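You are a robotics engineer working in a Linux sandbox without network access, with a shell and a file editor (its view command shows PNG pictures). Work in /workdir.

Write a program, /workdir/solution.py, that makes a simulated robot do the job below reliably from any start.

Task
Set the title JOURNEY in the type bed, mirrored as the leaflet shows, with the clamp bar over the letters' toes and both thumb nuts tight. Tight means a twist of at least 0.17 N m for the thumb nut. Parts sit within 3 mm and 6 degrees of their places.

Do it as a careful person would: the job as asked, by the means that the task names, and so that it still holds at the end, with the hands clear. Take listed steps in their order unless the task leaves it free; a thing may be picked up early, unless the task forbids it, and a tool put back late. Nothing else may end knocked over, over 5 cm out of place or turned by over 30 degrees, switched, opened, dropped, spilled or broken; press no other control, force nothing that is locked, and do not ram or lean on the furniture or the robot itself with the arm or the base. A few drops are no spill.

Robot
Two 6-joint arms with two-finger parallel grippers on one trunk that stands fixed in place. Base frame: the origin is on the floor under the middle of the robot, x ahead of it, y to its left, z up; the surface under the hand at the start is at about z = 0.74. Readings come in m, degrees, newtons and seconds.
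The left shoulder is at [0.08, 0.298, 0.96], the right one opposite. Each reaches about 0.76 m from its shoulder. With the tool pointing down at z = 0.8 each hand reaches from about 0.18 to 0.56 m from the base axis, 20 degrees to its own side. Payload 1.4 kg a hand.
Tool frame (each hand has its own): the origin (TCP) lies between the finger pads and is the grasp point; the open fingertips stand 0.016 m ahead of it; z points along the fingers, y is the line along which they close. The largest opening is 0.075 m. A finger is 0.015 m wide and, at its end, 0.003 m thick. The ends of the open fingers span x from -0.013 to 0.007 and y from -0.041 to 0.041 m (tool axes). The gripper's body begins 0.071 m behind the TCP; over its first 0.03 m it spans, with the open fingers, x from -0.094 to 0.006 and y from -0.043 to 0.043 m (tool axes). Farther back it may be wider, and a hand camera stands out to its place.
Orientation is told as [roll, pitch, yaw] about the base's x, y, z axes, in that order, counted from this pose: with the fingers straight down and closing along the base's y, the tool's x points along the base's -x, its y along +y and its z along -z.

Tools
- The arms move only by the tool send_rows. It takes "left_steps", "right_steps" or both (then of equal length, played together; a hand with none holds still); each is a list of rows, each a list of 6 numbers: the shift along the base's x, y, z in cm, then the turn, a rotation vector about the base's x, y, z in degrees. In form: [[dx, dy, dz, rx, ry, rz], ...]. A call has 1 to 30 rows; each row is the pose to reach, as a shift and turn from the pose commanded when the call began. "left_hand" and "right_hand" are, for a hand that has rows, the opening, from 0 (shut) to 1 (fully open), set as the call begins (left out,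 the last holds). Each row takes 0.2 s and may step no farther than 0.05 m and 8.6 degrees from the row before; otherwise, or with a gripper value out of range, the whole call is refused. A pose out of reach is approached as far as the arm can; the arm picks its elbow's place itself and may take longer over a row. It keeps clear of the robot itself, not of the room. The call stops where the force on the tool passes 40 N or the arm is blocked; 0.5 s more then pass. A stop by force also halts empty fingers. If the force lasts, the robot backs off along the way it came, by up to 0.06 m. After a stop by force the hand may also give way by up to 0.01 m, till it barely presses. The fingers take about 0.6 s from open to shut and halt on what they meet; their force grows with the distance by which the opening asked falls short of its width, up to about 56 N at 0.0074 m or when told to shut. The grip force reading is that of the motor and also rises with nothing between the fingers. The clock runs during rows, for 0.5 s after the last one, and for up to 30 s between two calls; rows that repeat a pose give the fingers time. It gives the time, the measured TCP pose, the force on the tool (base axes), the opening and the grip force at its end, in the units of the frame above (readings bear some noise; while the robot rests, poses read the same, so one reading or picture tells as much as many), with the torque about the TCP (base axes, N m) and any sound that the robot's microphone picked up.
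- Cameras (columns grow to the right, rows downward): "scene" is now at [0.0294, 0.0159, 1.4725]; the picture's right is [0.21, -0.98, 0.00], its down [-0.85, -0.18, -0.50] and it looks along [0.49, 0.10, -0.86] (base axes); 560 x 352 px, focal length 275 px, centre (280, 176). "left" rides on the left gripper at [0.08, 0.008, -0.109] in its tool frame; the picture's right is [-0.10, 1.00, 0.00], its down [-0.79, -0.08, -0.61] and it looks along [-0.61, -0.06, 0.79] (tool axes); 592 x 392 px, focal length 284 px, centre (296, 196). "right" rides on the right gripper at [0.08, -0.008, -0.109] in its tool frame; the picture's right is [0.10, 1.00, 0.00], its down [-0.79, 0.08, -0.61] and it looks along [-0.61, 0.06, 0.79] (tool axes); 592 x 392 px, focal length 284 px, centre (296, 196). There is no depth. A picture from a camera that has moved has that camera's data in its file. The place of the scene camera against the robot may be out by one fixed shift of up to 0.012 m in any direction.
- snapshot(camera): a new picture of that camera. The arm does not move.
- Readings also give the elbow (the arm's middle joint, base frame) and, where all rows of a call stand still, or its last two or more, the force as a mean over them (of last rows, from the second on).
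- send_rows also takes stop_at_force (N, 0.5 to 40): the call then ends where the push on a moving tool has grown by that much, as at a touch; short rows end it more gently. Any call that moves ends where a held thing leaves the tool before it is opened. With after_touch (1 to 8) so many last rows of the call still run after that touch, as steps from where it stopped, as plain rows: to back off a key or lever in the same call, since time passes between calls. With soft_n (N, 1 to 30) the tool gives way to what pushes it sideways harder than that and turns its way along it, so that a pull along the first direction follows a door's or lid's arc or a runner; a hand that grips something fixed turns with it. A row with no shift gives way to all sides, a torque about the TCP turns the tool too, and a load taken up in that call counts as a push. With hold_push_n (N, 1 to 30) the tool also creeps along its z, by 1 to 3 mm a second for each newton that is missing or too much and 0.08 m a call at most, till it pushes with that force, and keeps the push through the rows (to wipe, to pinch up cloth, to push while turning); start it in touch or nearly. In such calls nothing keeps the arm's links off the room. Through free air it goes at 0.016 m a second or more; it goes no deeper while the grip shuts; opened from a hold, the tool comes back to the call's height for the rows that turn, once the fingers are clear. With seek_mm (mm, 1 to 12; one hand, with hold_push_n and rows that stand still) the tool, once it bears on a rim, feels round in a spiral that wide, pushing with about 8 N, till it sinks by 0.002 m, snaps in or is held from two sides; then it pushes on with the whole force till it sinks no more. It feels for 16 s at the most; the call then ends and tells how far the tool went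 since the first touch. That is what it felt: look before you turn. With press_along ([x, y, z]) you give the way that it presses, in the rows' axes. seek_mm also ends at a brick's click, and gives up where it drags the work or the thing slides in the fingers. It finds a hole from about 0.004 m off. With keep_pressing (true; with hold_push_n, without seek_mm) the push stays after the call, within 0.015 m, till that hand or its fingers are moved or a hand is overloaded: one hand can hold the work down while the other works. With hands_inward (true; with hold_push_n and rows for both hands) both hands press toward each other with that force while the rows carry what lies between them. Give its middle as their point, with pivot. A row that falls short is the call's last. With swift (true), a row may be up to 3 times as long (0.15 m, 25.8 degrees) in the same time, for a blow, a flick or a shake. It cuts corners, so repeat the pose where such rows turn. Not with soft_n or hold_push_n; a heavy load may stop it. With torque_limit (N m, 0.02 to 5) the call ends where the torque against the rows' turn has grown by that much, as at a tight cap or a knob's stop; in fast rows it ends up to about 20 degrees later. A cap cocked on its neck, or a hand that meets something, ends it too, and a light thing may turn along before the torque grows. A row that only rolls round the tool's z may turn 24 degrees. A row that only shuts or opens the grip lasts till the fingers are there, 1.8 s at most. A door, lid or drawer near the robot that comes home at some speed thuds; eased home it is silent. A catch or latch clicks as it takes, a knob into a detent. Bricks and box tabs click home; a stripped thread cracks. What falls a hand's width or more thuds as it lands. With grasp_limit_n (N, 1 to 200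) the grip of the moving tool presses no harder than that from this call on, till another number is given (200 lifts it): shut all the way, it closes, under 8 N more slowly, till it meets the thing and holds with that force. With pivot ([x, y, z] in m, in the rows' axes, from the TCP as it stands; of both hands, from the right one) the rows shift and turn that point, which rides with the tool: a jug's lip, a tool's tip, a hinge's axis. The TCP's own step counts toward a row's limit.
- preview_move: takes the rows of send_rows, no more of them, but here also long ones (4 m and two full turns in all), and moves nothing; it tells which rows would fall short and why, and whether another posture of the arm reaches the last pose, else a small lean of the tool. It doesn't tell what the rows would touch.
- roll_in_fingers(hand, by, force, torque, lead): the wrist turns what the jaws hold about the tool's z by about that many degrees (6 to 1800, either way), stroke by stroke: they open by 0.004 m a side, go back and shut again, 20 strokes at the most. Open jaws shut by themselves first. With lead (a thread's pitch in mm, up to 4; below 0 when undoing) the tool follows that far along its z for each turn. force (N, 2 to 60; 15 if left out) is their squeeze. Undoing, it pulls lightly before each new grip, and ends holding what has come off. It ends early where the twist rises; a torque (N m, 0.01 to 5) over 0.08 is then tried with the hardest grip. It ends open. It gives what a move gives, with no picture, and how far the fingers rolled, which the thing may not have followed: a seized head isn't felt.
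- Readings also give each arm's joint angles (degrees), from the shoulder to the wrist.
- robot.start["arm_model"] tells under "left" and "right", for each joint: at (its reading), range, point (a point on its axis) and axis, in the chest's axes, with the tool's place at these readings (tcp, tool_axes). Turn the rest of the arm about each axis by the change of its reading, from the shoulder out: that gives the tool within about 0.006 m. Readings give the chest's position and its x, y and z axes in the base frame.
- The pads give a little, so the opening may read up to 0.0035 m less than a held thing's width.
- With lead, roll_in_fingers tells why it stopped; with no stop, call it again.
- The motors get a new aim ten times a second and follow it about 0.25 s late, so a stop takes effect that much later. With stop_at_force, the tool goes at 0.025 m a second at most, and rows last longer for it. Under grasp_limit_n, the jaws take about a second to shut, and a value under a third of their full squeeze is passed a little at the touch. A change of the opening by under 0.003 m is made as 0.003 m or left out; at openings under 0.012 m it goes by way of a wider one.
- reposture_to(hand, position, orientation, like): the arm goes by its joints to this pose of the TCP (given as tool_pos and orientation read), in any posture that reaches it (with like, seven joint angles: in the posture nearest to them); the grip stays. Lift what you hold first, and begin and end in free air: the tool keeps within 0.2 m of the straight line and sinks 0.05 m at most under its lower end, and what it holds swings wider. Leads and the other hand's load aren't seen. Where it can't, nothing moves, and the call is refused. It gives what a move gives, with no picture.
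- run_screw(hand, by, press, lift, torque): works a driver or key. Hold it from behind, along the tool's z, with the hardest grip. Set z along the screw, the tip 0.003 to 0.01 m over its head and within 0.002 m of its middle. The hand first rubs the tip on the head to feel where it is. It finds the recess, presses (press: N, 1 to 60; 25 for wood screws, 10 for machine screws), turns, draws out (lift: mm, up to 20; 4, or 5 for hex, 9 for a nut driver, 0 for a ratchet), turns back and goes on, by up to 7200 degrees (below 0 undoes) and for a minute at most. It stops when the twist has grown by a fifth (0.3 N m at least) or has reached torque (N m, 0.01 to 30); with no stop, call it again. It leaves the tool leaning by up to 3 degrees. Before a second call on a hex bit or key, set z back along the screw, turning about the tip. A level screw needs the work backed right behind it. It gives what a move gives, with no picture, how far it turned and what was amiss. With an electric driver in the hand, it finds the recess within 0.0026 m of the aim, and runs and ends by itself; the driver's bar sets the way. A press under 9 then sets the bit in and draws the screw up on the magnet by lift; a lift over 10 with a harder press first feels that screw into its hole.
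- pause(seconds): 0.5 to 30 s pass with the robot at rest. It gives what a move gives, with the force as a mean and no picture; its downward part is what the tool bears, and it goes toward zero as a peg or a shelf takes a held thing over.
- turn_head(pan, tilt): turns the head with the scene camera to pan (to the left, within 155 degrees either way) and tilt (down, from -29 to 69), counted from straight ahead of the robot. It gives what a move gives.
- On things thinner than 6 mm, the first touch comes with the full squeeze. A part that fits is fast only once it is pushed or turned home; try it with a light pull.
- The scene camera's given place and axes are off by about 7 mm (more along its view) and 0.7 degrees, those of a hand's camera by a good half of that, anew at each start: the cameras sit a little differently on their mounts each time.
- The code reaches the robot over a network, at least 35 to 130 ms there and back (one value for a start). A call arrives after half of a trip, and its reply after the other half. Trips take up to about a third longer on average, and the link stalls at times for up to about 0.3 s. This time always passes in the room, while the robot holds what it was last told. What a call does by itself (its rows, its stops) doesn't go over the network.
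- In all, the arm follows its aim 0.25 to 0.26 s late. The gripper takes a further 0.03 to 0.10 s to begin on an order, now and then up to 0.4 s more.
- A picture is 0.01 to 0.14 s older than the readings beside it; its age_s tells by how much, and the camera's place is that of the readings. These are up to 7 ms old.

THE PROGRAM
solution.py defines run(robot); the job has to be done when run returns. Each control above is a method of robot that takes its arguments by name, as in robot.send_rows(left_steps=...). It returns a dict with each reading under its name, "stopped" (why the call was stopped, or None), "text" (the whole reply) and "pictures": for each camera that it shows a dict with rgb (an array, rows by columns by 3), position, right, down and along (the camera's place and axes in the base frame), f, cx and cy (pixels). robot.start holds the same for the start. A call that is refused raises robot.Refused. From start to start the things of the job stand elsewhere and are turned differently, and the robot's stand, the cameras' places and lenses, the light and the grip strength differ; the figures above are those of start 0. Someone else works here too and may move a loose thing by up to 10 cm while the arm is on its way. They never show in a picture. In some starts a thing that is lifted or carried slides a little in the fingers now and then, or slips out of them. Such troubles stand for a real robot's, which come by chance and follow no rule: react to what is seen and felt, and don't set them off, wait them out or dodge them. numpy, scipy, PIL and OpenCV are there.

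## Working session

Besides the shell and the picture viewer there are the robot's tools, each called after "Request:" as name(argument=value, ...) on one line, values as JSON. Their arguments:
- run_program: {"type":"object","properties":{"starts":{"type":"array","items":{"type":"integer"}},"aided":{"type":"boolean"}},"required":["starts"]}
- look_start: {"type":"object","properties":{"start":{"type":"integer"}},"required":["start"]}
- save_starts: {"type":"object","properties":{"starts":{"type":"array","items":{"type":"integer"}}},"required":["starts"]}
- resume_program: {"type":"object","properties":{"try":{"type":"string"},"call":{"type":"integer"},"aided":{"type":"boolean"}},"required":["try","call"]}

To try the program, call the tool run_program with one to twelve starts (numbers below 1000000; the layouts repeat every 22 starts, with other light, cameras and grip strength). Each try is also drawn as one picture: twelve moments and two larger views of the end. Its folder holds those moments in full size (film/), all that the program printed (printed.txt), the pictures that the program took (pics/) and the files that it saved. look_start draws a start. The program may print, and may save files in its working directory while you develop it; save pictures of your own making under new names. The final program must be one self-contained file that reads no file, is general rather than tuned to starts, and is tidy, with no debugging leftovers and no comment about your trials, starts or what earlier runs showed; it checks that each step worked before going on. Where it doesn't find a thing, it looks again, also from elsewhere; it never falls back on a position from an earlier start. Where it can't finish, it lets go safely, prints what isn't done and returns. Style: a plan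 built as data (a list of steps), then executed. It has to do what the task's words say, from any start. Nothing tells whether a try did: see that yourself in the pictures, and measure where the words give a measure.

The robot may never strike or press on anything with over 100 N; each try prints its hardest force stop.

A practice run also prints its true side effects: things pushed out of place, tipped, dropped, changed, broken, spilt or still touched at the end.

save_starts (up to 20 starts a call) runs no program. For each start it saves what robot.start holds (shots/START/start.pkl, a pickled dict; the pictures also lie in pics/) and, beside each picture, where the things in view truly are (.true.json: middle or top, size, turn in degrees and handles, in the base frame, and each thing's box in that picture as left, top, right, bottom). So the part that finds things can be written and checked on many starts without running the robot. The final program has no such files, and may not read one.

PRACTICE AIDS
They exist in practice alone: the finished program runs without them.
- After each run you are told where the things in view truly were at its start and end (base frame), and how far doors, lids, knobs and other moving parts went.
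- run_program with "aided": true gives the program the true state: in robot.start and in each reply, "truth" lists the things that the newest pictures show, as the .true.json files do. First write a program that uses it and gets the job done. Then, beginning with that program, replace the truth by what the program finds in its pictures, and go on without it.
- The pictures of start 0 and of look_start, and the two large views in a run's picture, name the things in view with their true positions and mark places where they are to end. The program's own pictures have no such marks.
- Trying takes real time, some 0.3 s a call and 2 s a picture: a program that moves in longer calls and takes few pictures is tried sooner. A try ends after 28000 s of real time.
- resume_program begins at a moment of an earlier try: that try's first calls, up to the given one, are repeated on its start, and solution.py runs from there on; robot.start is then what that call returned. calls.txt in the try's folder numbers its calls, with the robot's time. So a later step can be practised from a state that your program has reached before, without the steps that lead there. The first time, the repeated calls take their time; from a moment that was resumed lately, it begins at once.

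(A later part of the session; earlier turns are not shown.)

```bash
cd /workdir && cat src/h_bench.py src/i_grips.py src/j_handling.py src/k_steps.py
```

```text
# ---------------------------------------------------------------- what is known about the table

DOUBTFUL = 0.55


def arm_for(name):
    return "left" if name in LETTERS else "right"


def same_place(a, b):
    return min(a.distance(b.middle), b.distance(a.middle)) < 2


class Bench:
    """The robot's arms and the things on the table, kept up to date from the pictures."""

    def __init__(self, robot):
        self.robot = robot
        self.arms = {side: Arm(robot, side) for side in SIDES}
        self.overview, self.scene_error = None, move()
        self.bed, self.bed_home, self.boards = None, None, []
        self.loose = []         # things lying about
        self.parts = {}         # what has been set on the bed, in the bed's frame
        self.lost = []          # places from which things have gone

    @property
    def flat(self):
        return [self.bed] + self.boards

    @property
    def mounted(self):
        return [Thing(part.name, self.bed.pose @ part.pose) for part in self.parts.values()]

    def use(self, side):
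        """One arm, with the other out of its way."""
        for arm in self.arms.values():
            if arm.side != side:
                arm.park()
        return self.arms.get(side)

    def scene_picture(self):
        self.use(None)
        self.robot.turn_head(pan=0, tilt=54)
        return self.robot.snapshot(camera="scene")["pictures"]["scene"]

    def clearance(self, points, without=None):
        """For each set of points: how near it comes to the table or anything on it."""
        nearest = points[..., 2] - TABLE
        low = nearest < 50
        for thing in self.flat + self.mounted + [thing for thing in self.loose if thing is not without]:
            near = low & (np.abs(points[..., :2] - thing.middle[:2]).max(-1) < thing.shape.radius + 25)
            nearest[near] = np.minimum(nearest[near], thing.distance(points[near]))
        return nearest.min(-1)

    def crowding(self, points):
        """What it costs to come this near to the leaflet and the box, which lean or end lower down."""
        room = self.overview.room_at(points) + 0.3 * (points[..., 2] - TABLE)
        return np.maximum(0, 20 - room.min(-1)) / 6

    def strain(self, arm, tools, gaps, without=None):
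        """What it costs to have the hand at these poses, among the things; inf where it can't be."""
        costs = arm.strain(tools)
        gaps, open_to_choice = np.broadcast_to(gaps, costs.shape), np.argwhere(np.isfinite(costs))
        for batch in np.array_split(open_to_choice, 1 + len(open_to_choice) // 2000):
            batch = tuple(batch.T)
            points = hand_points(tools[batch], gaps[batch])
            costs[batch] += (squeeze(self.clearance(points, without) - 1, 5) + squeeze(ahead_of_body(points), 15)
                             + self.crowding(points))
        return costs

    def free_place(self, arm, thing):
        """A place on the bare table with room to turn this thing over."""
        places = np.array(list(itertools.product(range(260, 480, 12), range(-60, 500, 12), [TABLE + 4])))
        places[:, 1] *= SIDES[arm.side]
        room = np.min([other.distance(places) for other in self.flat + self.loose if other is not thing]
                      + [self.overview.room_at(places)], 0)
        handy = length(places - (340, 170 * SIDES[arm.side], TABLE))
        return places[(np.minimum(room, 40 + thing.shape.radius) - 0.15 * handy).argmax()]

    def see_boards(self, view):
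        for board in self.boards:
            if view.shows(view.edges_of(board.shape, board.pose)[0]).mean() > 0.2:
                guesses = [board.pose @ rz(turn + quarter) for turn in (-2, 0, 2) for quarter in (0, 90)]
                fit = view.search(board.shape, guesses, disc(24, 2), belief((0.5, 0.5, 1.5), (6, 6, 2)), 3)[0]
                if fit.score > 0.45 and fit.evidence > 0.8 * board.evidence:
                    board.pose, board.evidence = level(fit.pose, TABLE), fit.evidence

    def see_bed(self, view, arm, radius=9, turns=(-2, 0, 2)):
        """Brings the bed's pose up to date if it shows within this distance and these turns of where it was."""
        screens = [Thing(arm.load.name, arm.tool @ arm.load.pose)] if arm.load else []
        guesses = [level(self.bed.pose, TABLE) @ rz(turn) for turn in turns]
        trust = belief((0.15, 0.15, 2), (5, 5, 1))
        for shifts, reaches in ((disc(radius, 3), (4, 3, 2, 2)), (disc(2, 1), (2, 1.5, 1, 1))):
            hidden = view.behind(screens + [Thing(part.name, guesses[0] @ part.pose) for part in self.parts.values()])
            fit = hidden.search(self.bed.shape, guesses, shifts, trust, 4, reaches)[0]
            guesses = [level(fit.pose, fit.pose[2, 3])]
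        if fit.score > BED_SEEN:
            self.bed.pose = fit.pose
        return fit.score > BED_SEEN

    def find_bed(self, arm):
        """Looks for the bed all round the place where it was, from one viewpoint after another."""
        been = []
        for _ in range(4):
            tools = self.viewpoints(arm, [self.bed.middle], 260)
            crosswise = np.abs(tools[:, :3, 1] @ self.bed.pose[:3, 0]) - tools[:, 2, 2]
            been.append(tools[(crosswise - sum(length(tools[:, :3, 3] - tool[:3, 3]) < 50 for tool in been)).argmax()])
            arm.travel(been[-1])
            view = arm.view()
            if self.see_bed(view, arm, 24, range(-12, 13, 3)) or self.see_bed(view, arm, 120, range(0, 360, 3)):
                return view
        raise Trouble("the type bed is not to be seen")

    def see_load(self, view, arm):
        """Finds out how the held thing sits in the fingers; it can only have slid or turned along the pads."""
        tool, shape = arm.tool, arm.load.shape
        axes = np.kron(np.eye(2), tool[:3, :3])
        trust = axes @ belief((0.5, 6, 0.5), (4, 0.5, 4)) @ axes.T
        if arm.load.name not in LETTERS:
            trust = axes @ belief((0.5, 6, 3), (4, 0.5, 4)) @ axes.T
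        guesses = [tool @ ry(turn) @ arm.load.pose for turn in (0, -8, 8, -16, 16)]
        fit = view.search(shape, guesses, disc(9, 1)[:, (0, 2, 1)] @ tool[:3, :3].T, trust, 4, (3, 2, 2, 1.5, 1, 1))[0]
        if fit.score < DOUBTFUL:
            raise Trouble(f"the {arm.load.name} doesn't sit in the fingers as it should")
        arm.load.pose = inv(tool) @ fit.pose

    def look(self, arm, focus=None, thorough=False):
        """Takes a picture and brings the loose things in it up to date, the one in focus in any case."""
        view = arm.view()
        self.see_boards(view)
        finder = Finder(view, self.flat, self.overview, thorough)
        due = [thing for thing in self.loose if thing is focus or view.has(thing.middle, 16)]
        rivals = [finder.again(thing, self.mounted + [other for other in self.loose if other is not thing])
                  for thing in due]
        for rival in rivals:
            rival.evidence *= 1.04
        fresh = []
        for thing in ranked(rivals + finder.things(self.mounted)):
            if thing.score > DOUBTFUL and not any(same_place(thing, other) for other in fresh):
                fresh.append(thing)
        kept = []
        for old in self.loose:
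            new = [thing for thing in fresh if same_place(thing, old)]
            if not new and old in due:
                self.lost += [old.middle] if old.score > SURE else []
            elif old is not focus and all(thing.score < min(SURE, old.score) for thing in new):
                kept.append(old)
        self.loose = kept + [thing for thing in fresh if not any(same_place(thing, old) for old in kept)]
        return view

    def viewpoints(self, arm, targets, distance):
        tools = np.concatenate([arm.viewpoints(target, distance) for target in targets])
        tools = tools[self.crowding(hand_points(tools)) == 0]
        if not len(tools):
            raise Trouble(f"the {arm.side} camera can't be brought to look there")
        return tools

    def survey(self, arm, spots, enough=lambda: False, thorough=False):
        """Looks at all these spots, with as few pictures as will do."""
        while len(spots) and not enough():
            first = spots[length(spots - spots.mean(0)).argmax()]
            inward = unit(spots.mean(0) - first)
            try:
                tools = self.viewpoints(arm, [first + inward * step for step in (0, 30, 60)], 225)
            except Trouble:
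                spots = spots[length(spots - first) > 1]
                continue
            cameras = tools @ arm.mount
            sights = spots - cameras[:, None, :3, 3]
            x, y, z = np.moveaxis(sights @ cameras[:, :3, :3], -1, 0)
            seen = (np.abs(x) < 0.75 * z) & (y > -0.55 * z) & (y < -0.2 * z) & (length(sights) < 290)
            worth = (1 + len(spots) * (length(spots - first) < 1)) * unit(sights)[..., 2] ** 2
            arm.travel(tools[(seen * worth).sum(1).argmax()], gap=FULL_GAP)
            view = self.look(arm, thorough=thorough)
            spots = spots[[length(spot - first) > 1 and not view.has(spot, 24) for spot in spots]]

    def known(self, name):
        """The loose thing most surely of this name; or a letter of about its width that hasn't shown its face."""
        def fitness(thing):
            if thing.name in UNREAD and name in WIDTHS:
                return SURE + (thing.score - 1.2) / 10 - abs(UNREAD[thing.name] - WIDTHS[name]) / 200
            return thing.score * (thing.name == name)
        return max((thing for thing in self.loose if fitness(thing) > 0.62), key=fitness, default=None)

    def find(self, arm, name):
        """Looks for a thing round the places where something went missing, then over the whole table."""
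        def found():
            return self.known(name) is not None
        while self.lost and not found():
            place = self.lost.pop()
            for radius in (40, 120):
                self.survey(arm, disc(radius, 40) + (*place[:2], TABLE + 14), found, radius < 100)
        for thorough in (False, True):
            if not found():
                spots = Overview(self.scene_picture(), self.scene_error).spots
                self.survey(self.use(arm.side), spots[SIDES[arm.side] * spots[:, 1] > -160], found, thorough)
        if not found():
            raise Trouble(f"the {name} is not to be seen")
        return self.known(name)

# ---------------------------------------------------------------- choosing grips

REGRIP = 2.5        # what it costs to put a thing down and take it anew
PAD = np.array([(x, 0, z) for z in np.arange(TIP - 1, -6, -2) for back, front, _ in [finger_section(z)]
                for x in np.arange(front - 1, back, -2)])


class Grip(typing.NamedTuple):
    """Where the tool is in a thing's frame, and how wide the thing is there; the fields may be arrays of grips."""
    tool: np.ndarray
    width: np.ndarray
    cost: np.ndarray

    def pick(self, index):
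        return Grip(*(field[index] for field in self))


def pinches(shape, lines, width, leans, asides, depths, least_area):
    """The grips that close along the y axes of these frames and leave enough of the pads on the shape."""
    tools = np.array([line @ ry(angle) @ DOWN @ move(aside, 0, depth - TIP)
                      for line in lines for angle in leans for aside in asides for depth in depths])
    area = 4 * np.min([(shape.distance(at_each(tools, PAD + (0, k * (width / 2 - 0.4), 0))) < 0).sum(1)
                       for k in (-1, 1)], 0)
    tools, area = tools[area >= least_area], area[area >= least_area]
    clear = shape.distance(hand_points(tools, width + 5)).min(1)
    costs = 2 * least_area / area + np.maximum(0, 2.3 - clear)
    return Grip(tools, np.full(len(tools), float(width)), costs).pick(clear > 1.4)


@functools.cache
def grips_on(name):
    shape, all_round = SHAPES[name], range(0, 360, 10)
    if name == "bed":
        lines = [move(x, (REAR + REAR_BACK) / 2, FLOOR) @ rz(turn) for x in range(-56, 57, 14) for turn in (0, 180)]
        return pinches(shape, lines, REAR_BACK - REAR, range(-40, 41, 10), [0], (-3, -5, -7), 50)
    if name == "bar":
        lines = [move(z=19) @ rz(turn) for turn in range(0, 360, 15)]
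        return pinches(shape, lines, 2 * KNOB_RADIUS, range(-40, 41, 10), (0, 2), (3, 6), 40)
    if name == "nut":
        lines = [move(z=(HUB_HEIGHT + NUT_HEIGHT) / 2) @ rz(turn) for turn in (0, 180)]
        return pinches(shape, lines, 2 * NUT_RADIUS, all_round, (0, 2), (-1, 1, 3, 5), 36)
    middle = move(z=BODY / 2)
    kinds = ((middle, 2 * HALF_DEPTH, (-3, 0, 3, 6), (-5, -2.5, 0, 3), 70),
             (middle @ rz(90), LETTERS[name], (0, 3), (-2, 1, 4), 70),
             (middle @ rx(90), BODY, (0, 3), (-2, 1, 4), 110),
             (move(0, -TOE / 2, TOE_HEIGHT), 2 * HALF_DEPTH + TOE, (-3, 0, 3), (1, 4, 7), 50))
    return Grip(*map(np.concatenate, zip(*(pinches(shape, [line, line @ rz(180)], width, all_round, *others)
                                           for line, width, *others in kinds))))


def plan_grip(bench, arm, thing, goal_costs):
    """The pose by which to take a thing and the grip on it, and where to put it down if that grip won't do yet."""
    grips = grips_on(thing.name)

    def costs_at(frames):
        return bench.strain(arm, np.array(frames)[..., None, :, :] @ grips.tool, grips.width + OPENING, thing)

    frames = thing.alike_poses()
    pick_costs, onward, via = costs_at(frames) + grips.cost, goal_costs, None
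    if thing.name in UNREAD or (pick_costs + goal_costs).min() > goal_costs.min() + grips.cost.min() + 1.5 * REGRIP:
        place = bench.free_place(arm, thing)
        slants = [move(), rx(14), rx(-14), ry(14), ry(-14)]
        drops = np.array([[resting(thing.shape, rz(turn) @ slant @ rest, place, TABLE) for slant in slants]
                          for turn in range(0, 360, 45) for rest in RESTS[thing.name][:4]])
        drop_costs = costs_at(drops) + np.minimum(np.arange(len(slants)), 1)[:, None]
        for _ in range(3):
            via = drop_costs + (drop_costs[:, 0] + grips.cost + onward).min(1)[:, None, None] + REGRIP
            onward = np.minimum(goal_costs, via.min((0, 1)))
        if thing.name in UNREAD:
            onward = via.min((0, 1))
    spin, best = np.unravel_index((pick_costs + onward).argmin(), pick_costs.shape)
    if np.isinf(pick_costs[spin, best] + onward[best]):
        raise Trouble(f"the {arm.side} hand can't get at the {thing.name}")
    if onward[best] == goal_costs[best]:
        return frames[spin], grips.pick(best), None
    return frames[spin], grips.pick(best), drops.reshape(-1, 4, 4)[via[..., best].argmin()]

# ---------------------------------------------------------------- taking things and putting them down

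def take(bench, arm, thing, frame, grip):
    """Takes a thing and lifts it; gives False if at a close look it lies otherwise than was thought."""
    arm.travel(frame @ grip.tool @ move(z=-STANDOFF), gap=grip.width + OPENING)
    bench.look(arm, thing)
    now = min((other for other in bench.loose if other.name == thing.name),
              key=lambda other: length(other.middle - thing.middle), default=None)
    if now is None:
        return False
    turned, seen = min(((length(apart(alike, frame)[:3]), alike) for alike in now.alike_poses()), key=lambda p: p[0])
    tool = seen @ grip.tool
    if turned > 12 or length(now.middle - thing.middle) > 12 or arm.slack(tool) < -2:
        return False
    arm.settle(tool @ move(z=-25))
    arm.reach(tool)
    bench.loose.remove(now)
    bench.lost.append(now.middle)
    arm.shut(grip.width)
    arm.load = Thing(thing.name, inv(grip.tool))
    arm.shift(np.r_[0, 0, 0, 0, 0, 36], 12)
    bench.see_load(arm.view(), arm)
    bench.lost.pop()
    return True


def put_down(bench, arm, frame):
    name = arm.load.name
    tool = frame @ inv(arm.load.pose)
    arm.travel(move(z=20) @ tool)
    arm.reach(move(z=0.5) @ tool, 1.5)
    arm.let_go()
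    bench.loose.append(Thing(name, laid_flat(name, frame)[0], SURE))


def fetch(bench, name, goals):
    """Takes a thing so that it can go to one of these poses in the bed, turning it on the table first if need be."""
    arm = bench.use(arm_for(name))

    def goal_costs(grips):
        tools = bench.bed.pose @ np.array(goals)[:, None] @ grips.tool
        costs = bench.strain(arm, tools, grips.width + OPENING) + bench.strain(arm, tools, grips.width - 3)
        return costs / 2 + unfitness(name, np.array(goals)[:, None] @ grips.tool, grips)

    for _ in range(10):
        thing = bench.find(arm, name)
        frame, grip, drop = plan_grip(bench, arm, thing, goal_costs(grips_on(thing.name)).min(0))
        if take(bench, arm, thing, frame, grip):
            if drop is None:
                return arm, goals[goal_costs(grip.pick(None)).argmin()]
            put_down(bench, arm, drop)
    raise Trouble(f"the {name} couldn't be taken the right way up")


def unfitness(name, tools, grips):
    """What it costs to bring a part to its place with the tool at these poses in the bed's frame."""
    along, upright = np.abs(tools[..., 0, 1]), -tools[..., 2, 2]
    if name in LETTERS:
        return np.where(along < 0.1, 8 * (1 - upright), np.inf)
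    if name == "bar":
        return 3 * (1 - along) + 8 * (1 - upright)
    return np.where((upright > 0.999) & (np.abs(grips.tool[..., 0, 3]) < 0.5), 1 - along, np.inf)


def hover(bench, arm, goal):
    """Brings the held part to a pose in the bed's frame, going by pictures that show them both."""
    arm.travel(bench.bed.pose @ goal @ inv(arm.load.pose))
    for _ in range(4):
        view = arm.view()
        bench.see_load(view, arm)
        if not bench.see_bed(view, arm):
            bench.find_bed(arm)
            arm.travel(bench.bed.pose @ goal @ inv(arm.load.pose))
            continue
        tool = bench.bed.pose @ goal @ inv(arm.load.pose)
        miss = apart(tool @ arm.load.pose, arm.tool @ arm.load.pose)
        arm.settle(tool)
        if length(miss[3:]) < 3 and length(miss[:3]) < 2:
            return
    raise Trouble(f"the {arm.load.name} couldn't be lined up with the bed")


def recover(bench):
    """After trouble: puts down what a hand still holds, and brings both hands up clear of the table."""
    for arm in bench.arms.values():
        arm.rest()
        if arm.load and arm.gap > 8:
            arm.follow([arm.raised(arm.tool)], 15)
            name, frame = arm.load.name, arm.tool @ arm.load.pose
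            place = bench.free_place(arm, arm.load)
            drops = np.array([resting(SHAPES[name], rz(turn) @ laid_flat(name, frame)[0], place, TABLE + 2)
                              for turn in range(0, 360, 15)])
            put_down(bench, arm, drops[bench.strain(arm, drops @ inv(arm.load.pose), FULL_GAP).argmin()])
        elif arm.load or arm.tool[2, 3] < TRAVEL_HEIGHT:
            bench.lost += [arm.tool[:3, 3]] if arm.load else []
            arm.let_go()

# ---------------------------------------------------------------- the steps of the job

def get_bearings(bench):
    """Finds the bed and the boards, and learns each arm's errors by looking at the bed from many sides."""
    for arm in bench.arms.values():
        arm.place_camera(bench.robot.start["pictures"][arm.side])
    picture = bench.scene_picture()
    bench.overview = Overview(picture, move())
    if not bench.overview.things or bench.overview.things[0].name != "bed":
        raise Trouble("the type bed is not to be seen")
    bench.bed, sightings = bench.overview.things[0], []
    rough = bench.bed.pose
    for side in SIDES:
        arm, been, seen = bench.use(side), [], 0
        while seen < 6:
            if len(been) - seen > 3:
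                raise Trouble(f"the {side} camera doesn't find the type bed")
            tools = np.concatenate([bench.viewpoints(arm, [bench.bed.middle], distance) for distance in (220, 260)])
            joints = inverse(side, tools) * (1, 1, 1, 1, 1, 0.4)
            best = (np.min([length(joints - other) for other in been], 0) if been else
                    np.abs(tools[:, :3, 1] @ rough[:3, 0]) - tools[:, 2, 2]).argmax()
            been.append(joints[best])
            arm.travel(tools[best], gap=FULL_GAP)
            view = arm.view()
            fit = sight_bed(view, arm.tool, bench.bed.pose, 24 if seen else 60, (0,) if sightings else (0, 180))
            if fit.score > BED_SEEN:
                rough = rough @ rz(180 * (fit.pose[:3, 0] @ rough[:3, 0] < 0))
                seen += 1
                sightings.append(Sighting(arm, view, fit))
                arm.place_camera(view.picture)
                bench.bed.pose, misfits = reconcile(list(bench.arms.values()), sightings, rough)
    if np.sort(misfits)[-3] > 6:
        raise Trouble("the sightings of the type bed don't agree")
    bench.bed_home, bench.scene_error = bench.bed.pose, bench.bed.pose @ inv(rough)
    bench.overview = Overview(picture, bench.scene_error)
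    bench.boards = [thing for thing in bench.overview.things if thing.name in BOARDS]


def take_stock(bench):
    """Looks at everything that lies on either side of the bed."""
    spots = bench.overview.spots
    for side in ("right", "left"):
        bench.survey(bench.use(side), spots[SIDES[side] * (spots[:, 1] - bench.bed.middle[1]) > 0])


def slot(name):
    """A letter's place in the bed's frame, in the row that runs from right to left."""
    before = sum(WIDTHS[other] for other in TITLE[:TITLE.index(name)])
    return move(sum(map(WIDTHS.get, TITLE)) / 2 - before - WIDTHS[name] / 2, REAR - 1 - HALF_DEPTH, FLOOR)


def working_strain(bench, beds):
    """What it costs the arms to reach the row, the bar's knob and the studs with the bed at these poses."""
    def best(side, tools):
        tools = beds[:, None] @ np.array(tools)
        return np.minimum((bench.arms[side].strain(tools) + squeeze(ahead_of_body(hand_points(tools, 40)), 15)).min(1), 50)

    total = sum(best("left", [slot(name) @ move(z=14) @ rz(turn) @ DOWN @ ry(-nod) @ move(z=-TIP)
                              for turn in (0, 180) for nod in (0, 10, 20, 30)]) for name in "JRY") / 2
    for x, turn in itertools.product((-STUD_X, STUD_X), (0, 60, 120)):
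        total += best("right", [move(x, STUD_Y, 46) @ rz(turn + half) @ DOWN for half in (0, 180)]) / 3
    return total


def sweeping_cost(bench, shifts):
    """What it costs to slide the bed by these shifts, for the things that it would meet."""
    rim = at(bench.bed.pose, bench.bed.shape.points[bench.bed.shape.points[:, 2] == 0][::2] + (0, 0, 8))
    swept = rim + (shifts[:, None] * np.linspace(0, 1, 13)[:, None])[:, :, None]
    costs = np.zeros(len(shifts))
    for thing in bench.boards + bench.loose:
        clear = thing.distance(swept).min(-1)
        costs += np.maximum(0, np.minimum(clear[:, 0], 10) - clear.min(1)) * (0.2 if thing.name in LETTERS else 0.6)
    return costs


def slide_bed(bench, shift, handle, grips):
    """Slides the bed over the table by one of these grips on a handle, given in the bed's frame."""
    def costs(arm):
        tools = bench.bed.pose @ handle @ grips.tool
        return (bench.strain(arm, tools, grips.width + OPENING) + grips.cost + arm.strain(move(*shift) @ tools)
                + length(np.cross(unit(shift), tools[:, :3, 3] - bench.bed.middle)[:, 2:]) / 25)

    side = min(SIDES, key=lambda side: costs(bench.arms[side]).min())
    arm = bench.use(side)
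    if np.isinf(costs(arm).min()):
        raise Trouble("neither hand can get a grip on the type bed")
    grip = grips.pick(costs(arm).argmin())
    arm.travel(bench.bed.pose @ handle @ grip.tool @ move(z=-STANDOFF), gap=grip.width + OPENING)
    if not bench.see_bed(arm.view(), arm):
        bench.find_bed(arm)
        raise Trouble("the type bed isn't where it was")
    tool = bench.bed.pose @ handle @ grip.tool
    arm.settle(tool @ move(z=-25))
    arm.reach(tool)
    arm.shut(grip.width, 200)
    start = arm.tool
    arm.reach(move(*shift) @ start, 5, 4, give=110)
    bench.bed.pose = level(arm.tool @ inv(start) @ bench.bed.pose, TABLE)
    arm.send(between(arm.aim, arm.read, 15), give=np.inf)
    arm.let_go()
    bench.find_bed(arm)


def bring_bed_near(bench):
    """Draws the bed to where both arms can work on it."""
    shifts = disc(240, 15)
    for _ in range(4):
        strains = working_strain(bench, np.array([move(*shift) @ bench.bed.pose for shift in shifts]))
        here = strains[length(shifts).argmin()]
        fair = strains <= here
        costs = strains[fair] + sweeping_cost(bench, shifts[fair]) + length(shifts[fair]) / 100
        if here < costs.min() + 1:
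            return
        slide_bed(bench, shifts[fair][costs.argmin()], move(), grips_on("bed"))


def room_for(bench, name):
    """Between which x a letter's middle can lie, given the fences and the letters already set."""
    edges = {other: part.pose[0, 3] + np.array([-0.5, 0.5]) * WIDTHS[other] for other, part in bench.parts.items()}
    before, after = TITLE.split(name)
    return (max([-POCKET_END] + [edges[other][1] for other in after if other in edges]) + WIDTHS[name] / 2,
            min([POCKET_END] + [edges[other][0] for other in before if other in edges]) - WIDTHS[name] / 2)


def see_part(bench, view, key):
    """How far a part on the bed is from where it was thought to be, and how sure that is."""
    part = bench.parts[key]
    others = [thing for other, thing in zip(bench.parts, bench.mounted) if other != key]
    fit = view.behind(others + [bench.bed]).search(part.shape, [bench.bed.pose @ part.pose], disc(4, 1),
                                                   belief(3, (3, 3, 1.5)), 1, (2, 2, 1.5, 1, 1))[0]
    return inv(bench.bed.pose) @ fit.pose, fit.score


def set_letter(bench, name, toward):
    """Lowers a letter beside its place and snugs it into the corner, toward one end of the row or neither."""
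    arm, goal = fetch(bench, name, [slot(name)])
    low, high = room_for(bench, name)
    roomy = toward and high - low > 6
    entry = {1: high - 3, -1: low + 3}[toward] if roomy else (low + high) / 2
    entry = move(entry - goal[0, 3], -1.5) @ goal
    corner = move(toward * 4, 3) @ goal if roomy else move(y=4.5) @ entry
    hover(bench, arm, move(z=29) @ entry)

    def tool_at(frame):
        return bench.bed.pose @ frame @ inv(arm.load.pose)

    arm.reach(tool_at(move(z=7.3) @ entry), 1.2)
    arm.shift(apart(tool_at(corner), tool_at(entry)), 2)
    for _ in range(3):
        above = (inv(bench.bed.pose) @ arm.tool @ arm.load.pose)[2, 3] - FLOOR
        if above > 0.5:
            arm.shift(np.r_[0, 0, 0, 0, 0, -1 - above], 3)
    held = inv(bench.bed.pose) @ arm.tool @ arm.load.pose
    if held[2, 3] > FLOOR + 3:
        raise Trouble(f"the {name} doesn't go down into the bed")
    arm.let_go()
    bench.parts[name] = Thing(name, move(held[0, 3] - goal[0, 3], 0.5) @ goal)
    view = arm.view()
    bench.see_bed(view, arm)
    seen, score = see_part(bench, view, name)
    miss = apart(seen, goal)
    if score < DOUBTFUL or length(miss[:3]) > 6 or (np.abs(miss[3:]) > (4, 2.5, 2.5)).any():
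        del bench.parts[name]
        bench.loose.append(Thing(name, bench.bed.pose @ seen, SURE))
        raise Trouble(f"the {name} doesn't sit in its place")
    bench.parts[name].pose = level(seen, FLOOR)


def clear_hands(bench):
    bench.use(None)


class Step(typing.NamedTuple):
    aim: str
    action: typing.Callable
    details: tuple = ()


PLAN = [
    Step("find the type bed", get_bearings),
    Step("find the parts", take_stock),
    Step("draw the bed within reach", bring_bed_near),
    *(Step(f"set the {name}", set_letter, (name, toward)) for name, toward in zip("JOURYEN", (1, 1, 1, 1, -1, -1, 0))),
    Step("take the hands away", clear_hands),
]
ATTEMPTS = 5


def carry_out(step, bench):
    for _ in range(ATTEMPTS):
        try:
            step.action(bench, *step.details)
            return True
        except (Trouble, bench.robot.Refused) as trouble:
            print(f"Trying to {step.aim}: {trouble}.")
            recover(bench)
    return False


def run(robot):
    bench = Bench(robot)
    for number, step in enumerate(PLAN):
        if not carry_out(step, bench):
            print("Not done:", "; ".join(later.aim for later in PLAN[number:]))
            return
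    print("Done.")
```

```bash
cd /workdir && cat dev/hooks.py; cat /tmp/opt.py; cat dev/mont.py summ.py; python3 summ.py 0; ls runs | tail -8; ls runs/015_start44 | head -30
```

```text
import pickle,time,traceback,os,builtins
np.set_printoptions(suppress=True,linewidth=200)
RESUME=None; STEPS=None
class Spy:
    def __init__(s,robot,n=0): s._r=robot; s.start=robot.start; s.Refused=robot.Refused; s.n=n; s.f=open('trace.txt','w'); s.truth=None
    def note(s,*a): builtins.print('   #',*a,file=s.f,flush=True)
    def __getattr__(s,name):
        fn=getattr(s._r,name)
        def call(**kw):
            short=' '.join(f'{len(v)}r{np.round(v[-1],2).tolist()}' if k.endswith('steps') else f'{k}={round(v,3) if isinstance(v,float) else v}' for k,v in kw.items())
            try: r=fn(**kw)
            except Exception as e:
                builtins.print('EXC',name,short,e,file=s.f,flush=True); raise
            s.n+=1
            if name=='snapshot': s.truth=r.get('truth')
            side=kw.get('hand') or ('left' if 'left_steps' in kw else 'right')
            head=' | '.join(l for l in r.get('text','').split('\n') if l and not l.startswith(('left_','right_','time_s','chest','head pan','left joints','right joints')))[:420] if name!='snapshot' else ''
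            builtins.print(s.n,name,short,*[r.get(side+k) for k in ('_tool_pos','_contact_force','_finger_gap') if side+k in r and name!='snapshot'],head,file=s.f,flush=True)
            return r
        return call
def print(*a):
    builtins.print(*a,f'[{SPY.n}]'); SPY.note('PRINT',*a)
def r1(x): return np.round(x,1).tolist()
def overlay(view,things,tag):
    s=2; im=cv2.resize((255*(np.asarray(view.picture['rgb'])/255.)**.8).astype(np.uint8),None,fx=s,fy=s,interpolation=cv2.INTER_CUBIC)
    for t in things:
        P,_=view.behind([o for o in things if o is not t]).edges_of(t.shape,t.pose)
        for u in view.pixels(P): cv2.circle(im,tuple(np.clip(np.round((u+.5)*s-.5),-9,2000).astype(int).tolist()),0,(0,255,0),-1)
        u=np.clip(view.pixels(t.middle),-999,999)
        if t.score: cv2.putText(im,t.name.replace('letter ','').replace(' wide','')+' %.2f'%t.score,(int(u[0]*s)-20,int(u[1]*s-20*s)),0,0.5,(255,0,255),1)
    cv2.putText(im,f'{SPY.n} {tag}',(5,25),0,.8,(255,255,0),2); cv2.imwrite(f'dbg_{SPY.n:04d}.jpg',im[...,::-1])
def true_near(p,kind=''):
    T=[t for t in SPY.truth or [] if kind in t['name']]
    if not T: return None
    return min(T,key=lambda t:length(np.array(t['centre'])*1000-p))
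def wrap(owner,name,after):
    f=getattr(owner,name) if not isinstance(owner,dict) else owner[name]
    def g(*a,**k):
        r=f(*a,**k); after(r,*a,**k); return r
    if isinstance(owner,dict): owner[name]=g
    else: setattr(owner,name,g)
_search=View.search
def search(self,*a,**k):
    r=_search(self,*a,**k); View.last=r[0]; return r
View.search=search
def scene(b,arm): return b.flat+b.mounted+b.loose+([Thing(arm.load.name,arm.tool@arm.load.pose)] if arm.load else [])
def a_look(view,b,arm,focus=None,thorough=False):
    overlay(view,scene(b,arm),'look'); SPY.note('look',' '.join(f"{t.name.replace('letter ','').replace(' wide','')}:{t.score:.2f}@{t.middle.round().astype(int).tolist()}/{tilt(t.pose):.0f}" for t in b.loose if view.has(t.middle,5) or (focus and same_place(t,focus))))
wrap(Bench,'look',a_look)
def a_bed(ok,b,view,arm,*a):
    overlay(view,scene(b,arm),'bed'); t=true_near(b.bed.middle,'bed')
    SPY.note('bed',ok,round(View.last.score,2),r1(b.bed.pose[:3,3]),round(heading(b.bed.pose),2),round(tilt(b.bed.pose),2),(t['centre'],t['yaw']) if t else '',
      ('load in bed',r1(apart(inv(b.bed.pose)@arm.tool@arm.load.pose,move()))) if arm.load else '')
wrap(Bench,'see_bed',a_bed)
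_see_load=Bench.see_load
def see_load(b,view,arm):
    old=arm.load.pose
    try: _see_load(b,view,arm)
    finally:
        overlay(view,scene(b,arm),'load'); m=at(arm.tool@arm.load.pose,arm.load.shape.middle); t=true_near(m)
        c=move(*arm.load.shape.middle)
        SPY.note('load',arm.load.name,round(View.last.score,2),'change',r1(apart(arm.load.pose@c,old@c)),'gap',round(arm.gap,1),'z',round(m[2],1),t['centre'] if t else '')
Bench.see_load=see_load
wrap(globals(),'plan_grip',lambda r,b,arm,t,c: SPY.note('plan',t.name,r1(t.middle),'w',r[1].width,'tilt',round(180-tilt(r[0]@r[1].tool)),'grip',r1(r[1].tool[:3,3]),r1(r[1].tool[:3,2]),'drop',None if r[2] is None else r1(r[2][:3,3])))
wrap(globals(),'see_part',lambda r,b,view,key: (overlay(view,b.flat+[Thing(b.parts[key].name,b.bed.pose@r[0],r[1])],'part'),SPY.note('part',key,r1(apart(r[0],slot(key) if key in WIDTHS else move())),round(r[1],2))))
wrap(Arm,'reach',lambda r,arm,goal,*a,**k: SPY.note('reach miss',r1(apart(arm.tool,goal))))
wrap(Arm,'settle',lambda r,arm,goal,*a,**k: SPY.note('settle miss',r1(apart(arm.tool,goal))))
def save(b,i):
    keep=b.robot; b.robot=None
    for a in b.arms.values(): a.robot=None; a.reply={k:v for k,v in a.reply.items() if k!='pictures'}
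    pickle.dump(to_plain(b),open(f'step{i:02d}_call{SPY.n}.pkl','wb'))
    b.robot=keep
    for a in b.arms.values(): a.robot=keep
def to_plain(o):
    if isinstance(o,(Bench,Arm,Thing,Overview)): return ('OBJ',type(o).__name__,{k:to_plain(v) for k,v in vars(o).items() if k!='view'})
    if isinstance(o,list): return [to_plain(x) for x in o]
    if isinstance(o,dict): return {k:to_plain(v) for k,v in o.items()}
    return o
def from_plain(o):
    if isinstance(o,tuple) and len(o)==3 and isinstance(o[0],str) and o[0]=='OBJ':
        x=object.__new__(globals()[o[1]]); vars(x).update(from_plain(o[2])); return x
    if isinstance(o,list): return [from_plain(x) for x in o]
    if isinstance(o,dict): return {k:from_plain(v) for k,v in o.items()}
    return o
def run(robot):
    global SPY
    first=0
    if RESUME:
        first,n=int(os.path.basename(RESUME)[4:6]),int(RESUME.split('call')[1][:-4]); SPY=Spy(robot,n)
        b=from_plain(pickle.load(open(RESUME,'rb'))); b.robot=SPY
        for a in b.arms.values(): a.robot=SPY
    else: SPY=Spy(robot); b=Bench(SPY)
    t0=time.time()
    for i,step in enumerate(PLAN):
        if i<first or (STEPS is not None and i not in STEPS): continue
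        save(b,i); SPY.note('STEP',i,step.aim)
        try:
            if not carry_out(step,b): print('NOT DONE',step.aim); break
        except Exception: print(traceback.format_exc()[-900:]); break
    save(b,99)
    builtins.print('end; wall',round(time.time()-t0),'cpu',round(time.process_time()))
STEPS=range(5)
import sys,pickle,numpy as np,cv2
def mont(ims,out,cols=3,scale=1,gamma=1,labels=None):
    o=[]
    for i,im in enumerate(ims):
        im=(255*(im/255.)**gamma).astype(np.uint8)
        if scale!=1: im=cv2.resize(im,None,fx=scale,fy=scale,interpolation=cv2.INTER_CUBIC)
        im=np.ascontiguousarray(im)
        cv2.putText(im,str(labels[i] if labels else i),(5,18),0,0.6,(255,255,0),2); o.append(im)
    H=max(i.shape[0] for i in o);W=max(i.shape[1] for i in o)
    rows=(len(o)+cols-1)//cols
    M=np.zeros((rows*H,cols*W,3),np.uint8)
    for i,im in enumerate(o): M[i//cols*H:i//cols*H+im.shape[0],i%cols*W:i%cols*W+im.shape[1]]=im
    cv2.imwrite(out,M[...,::-1])
def zoom(im,x0,y0,x1,y1,s,gamma=1,grid=20):
    c=(255*(im[y0:y1,x0:x1]/255.)**gamma).astype(np.uint8)
    c=cv2.resize(c,None,fx=s,fy=s,interpolation=cv2.INTER_CUBIC)
    if grid:
        for x in range((x0+grid-1)//grid*grid,x1,grid):
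            X=int((x-x0+.5)*s); cv2.putText(c,str(x),(X+2,10),0,0.4,(255,255,0),1)
            for y in range((y0+grid-1)//grid*grid,y1,grid):
                cv2.circle(c,(X,int((y-y0+.5)*s)),1,(0,255,0),-1)
        for y in range((y0+grid-1)//grid*grid,y1,grid):
            cv2.putText(c,str(y),(2,int((y-y0+.5)*s)-2),0,0.4,(255,255,0),1)
    return c
def stack(ims,out,vert=True):
    if vert:
        W=max(i.shape[1] for i in ims); M=np.vstack([np.pad(i,((0,0),(0,W-i.shape[1]),(0,0))) for i in ims])
    else:
        H=max(i.shape[0] for i in ims); M=np.hstack([np.pad(i,((0,H-i.shape[0]),(0,0),(0,0))) for i in ims])
    cv2.imwrite(out,M[...,::-1])
import json,glob,pickle,sys
for s in map(int,sys.argv[1:]):
    th={}
    for f in glob.glob(f'shots/{s}/pics/*.true.json'):
        for t in json.load(open(f))['things']:
            th[(t['name'],tuple(t['centre']))]=t
    d=pickle.load(open(f'shots/{s}/start.pkl','rb'))
    print('== start',s,d['left_tool_pos'],d['right_tool_pos'],d['head pan, tilt'],d['chest position'], [round(p['f']) for p in d['pictures'].values()])
    for k,t in sorted(th.items()):
        print('  ',t['name'][:12],t['centre'],t['size'][0] if 'letter' in t['name'] else '', t['yaw'],t['tilt'] or '',end=';')
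    print()
== start 0 [0.3413, 0.272, 1.0063] [0.27, -0.0357, 0.9598] [11.9, 59.8] [-0.0002, 0.0002, 0.96] [275, 284, 284]
   clamp bar [0.44, -0.123, 0.763]  2.0 ;   clamp board [0.465, -0.232, 0.744]  -90.0 ;   letter board [0.5, 0.29, 0.744] 0.19 -90.0 ;   spare letter [0.433, 0.23, 0.76] 0.024 -96.0 ;   spare letter [0.497, 0.35, 0.76] 0.018 -87.0 ;   thumb nut [0.472, -0.205, 0.757]  157.0 ;   thumb nut [0.525, -0.168, 0.757]  100.0 ;   type bed [0.434, 0.05, 0.758]  -65.0 ;   wood letter [0.305, 0.268, 0.752] 0.022 107.0 ;   wood letter [0.341, 0.376, 0.752] 0.022 146.0 ;   wood letter [0.388, 0.272, 0.756] 0.016 68.0 22;   wood letter [0.511, 0.282, 0.76] 0.02 -59.0 ;   wood letter [0.55, 0.334, 0.76] 0.018 -140.0 ;   wood letter [0.556, 0.197, 0.76] 0.02 49.0 ;   wood letter [0.589, 0.26, 0.76] 0.024 14.0 ;
013_start62
013_start63
013_start64
013_start65
014_start44
014_start45
015_start44
015_start52
calls.txt
dbg_0048.jpg
dbg_0050.jpg
dbg_0052.jpg
dbg_0057.jpg
dbg_0060.jpg
dbg_0062.jpg
dbg_0066.jpg
dbg_0070.jpg
dbg_0073.jpg
film
film.png
pics
printed.txt
solution.py
step00_call0.pkl
step01_call45.pkl
step02_call70.pkl
step99_call84.pkl
trace.txt
```

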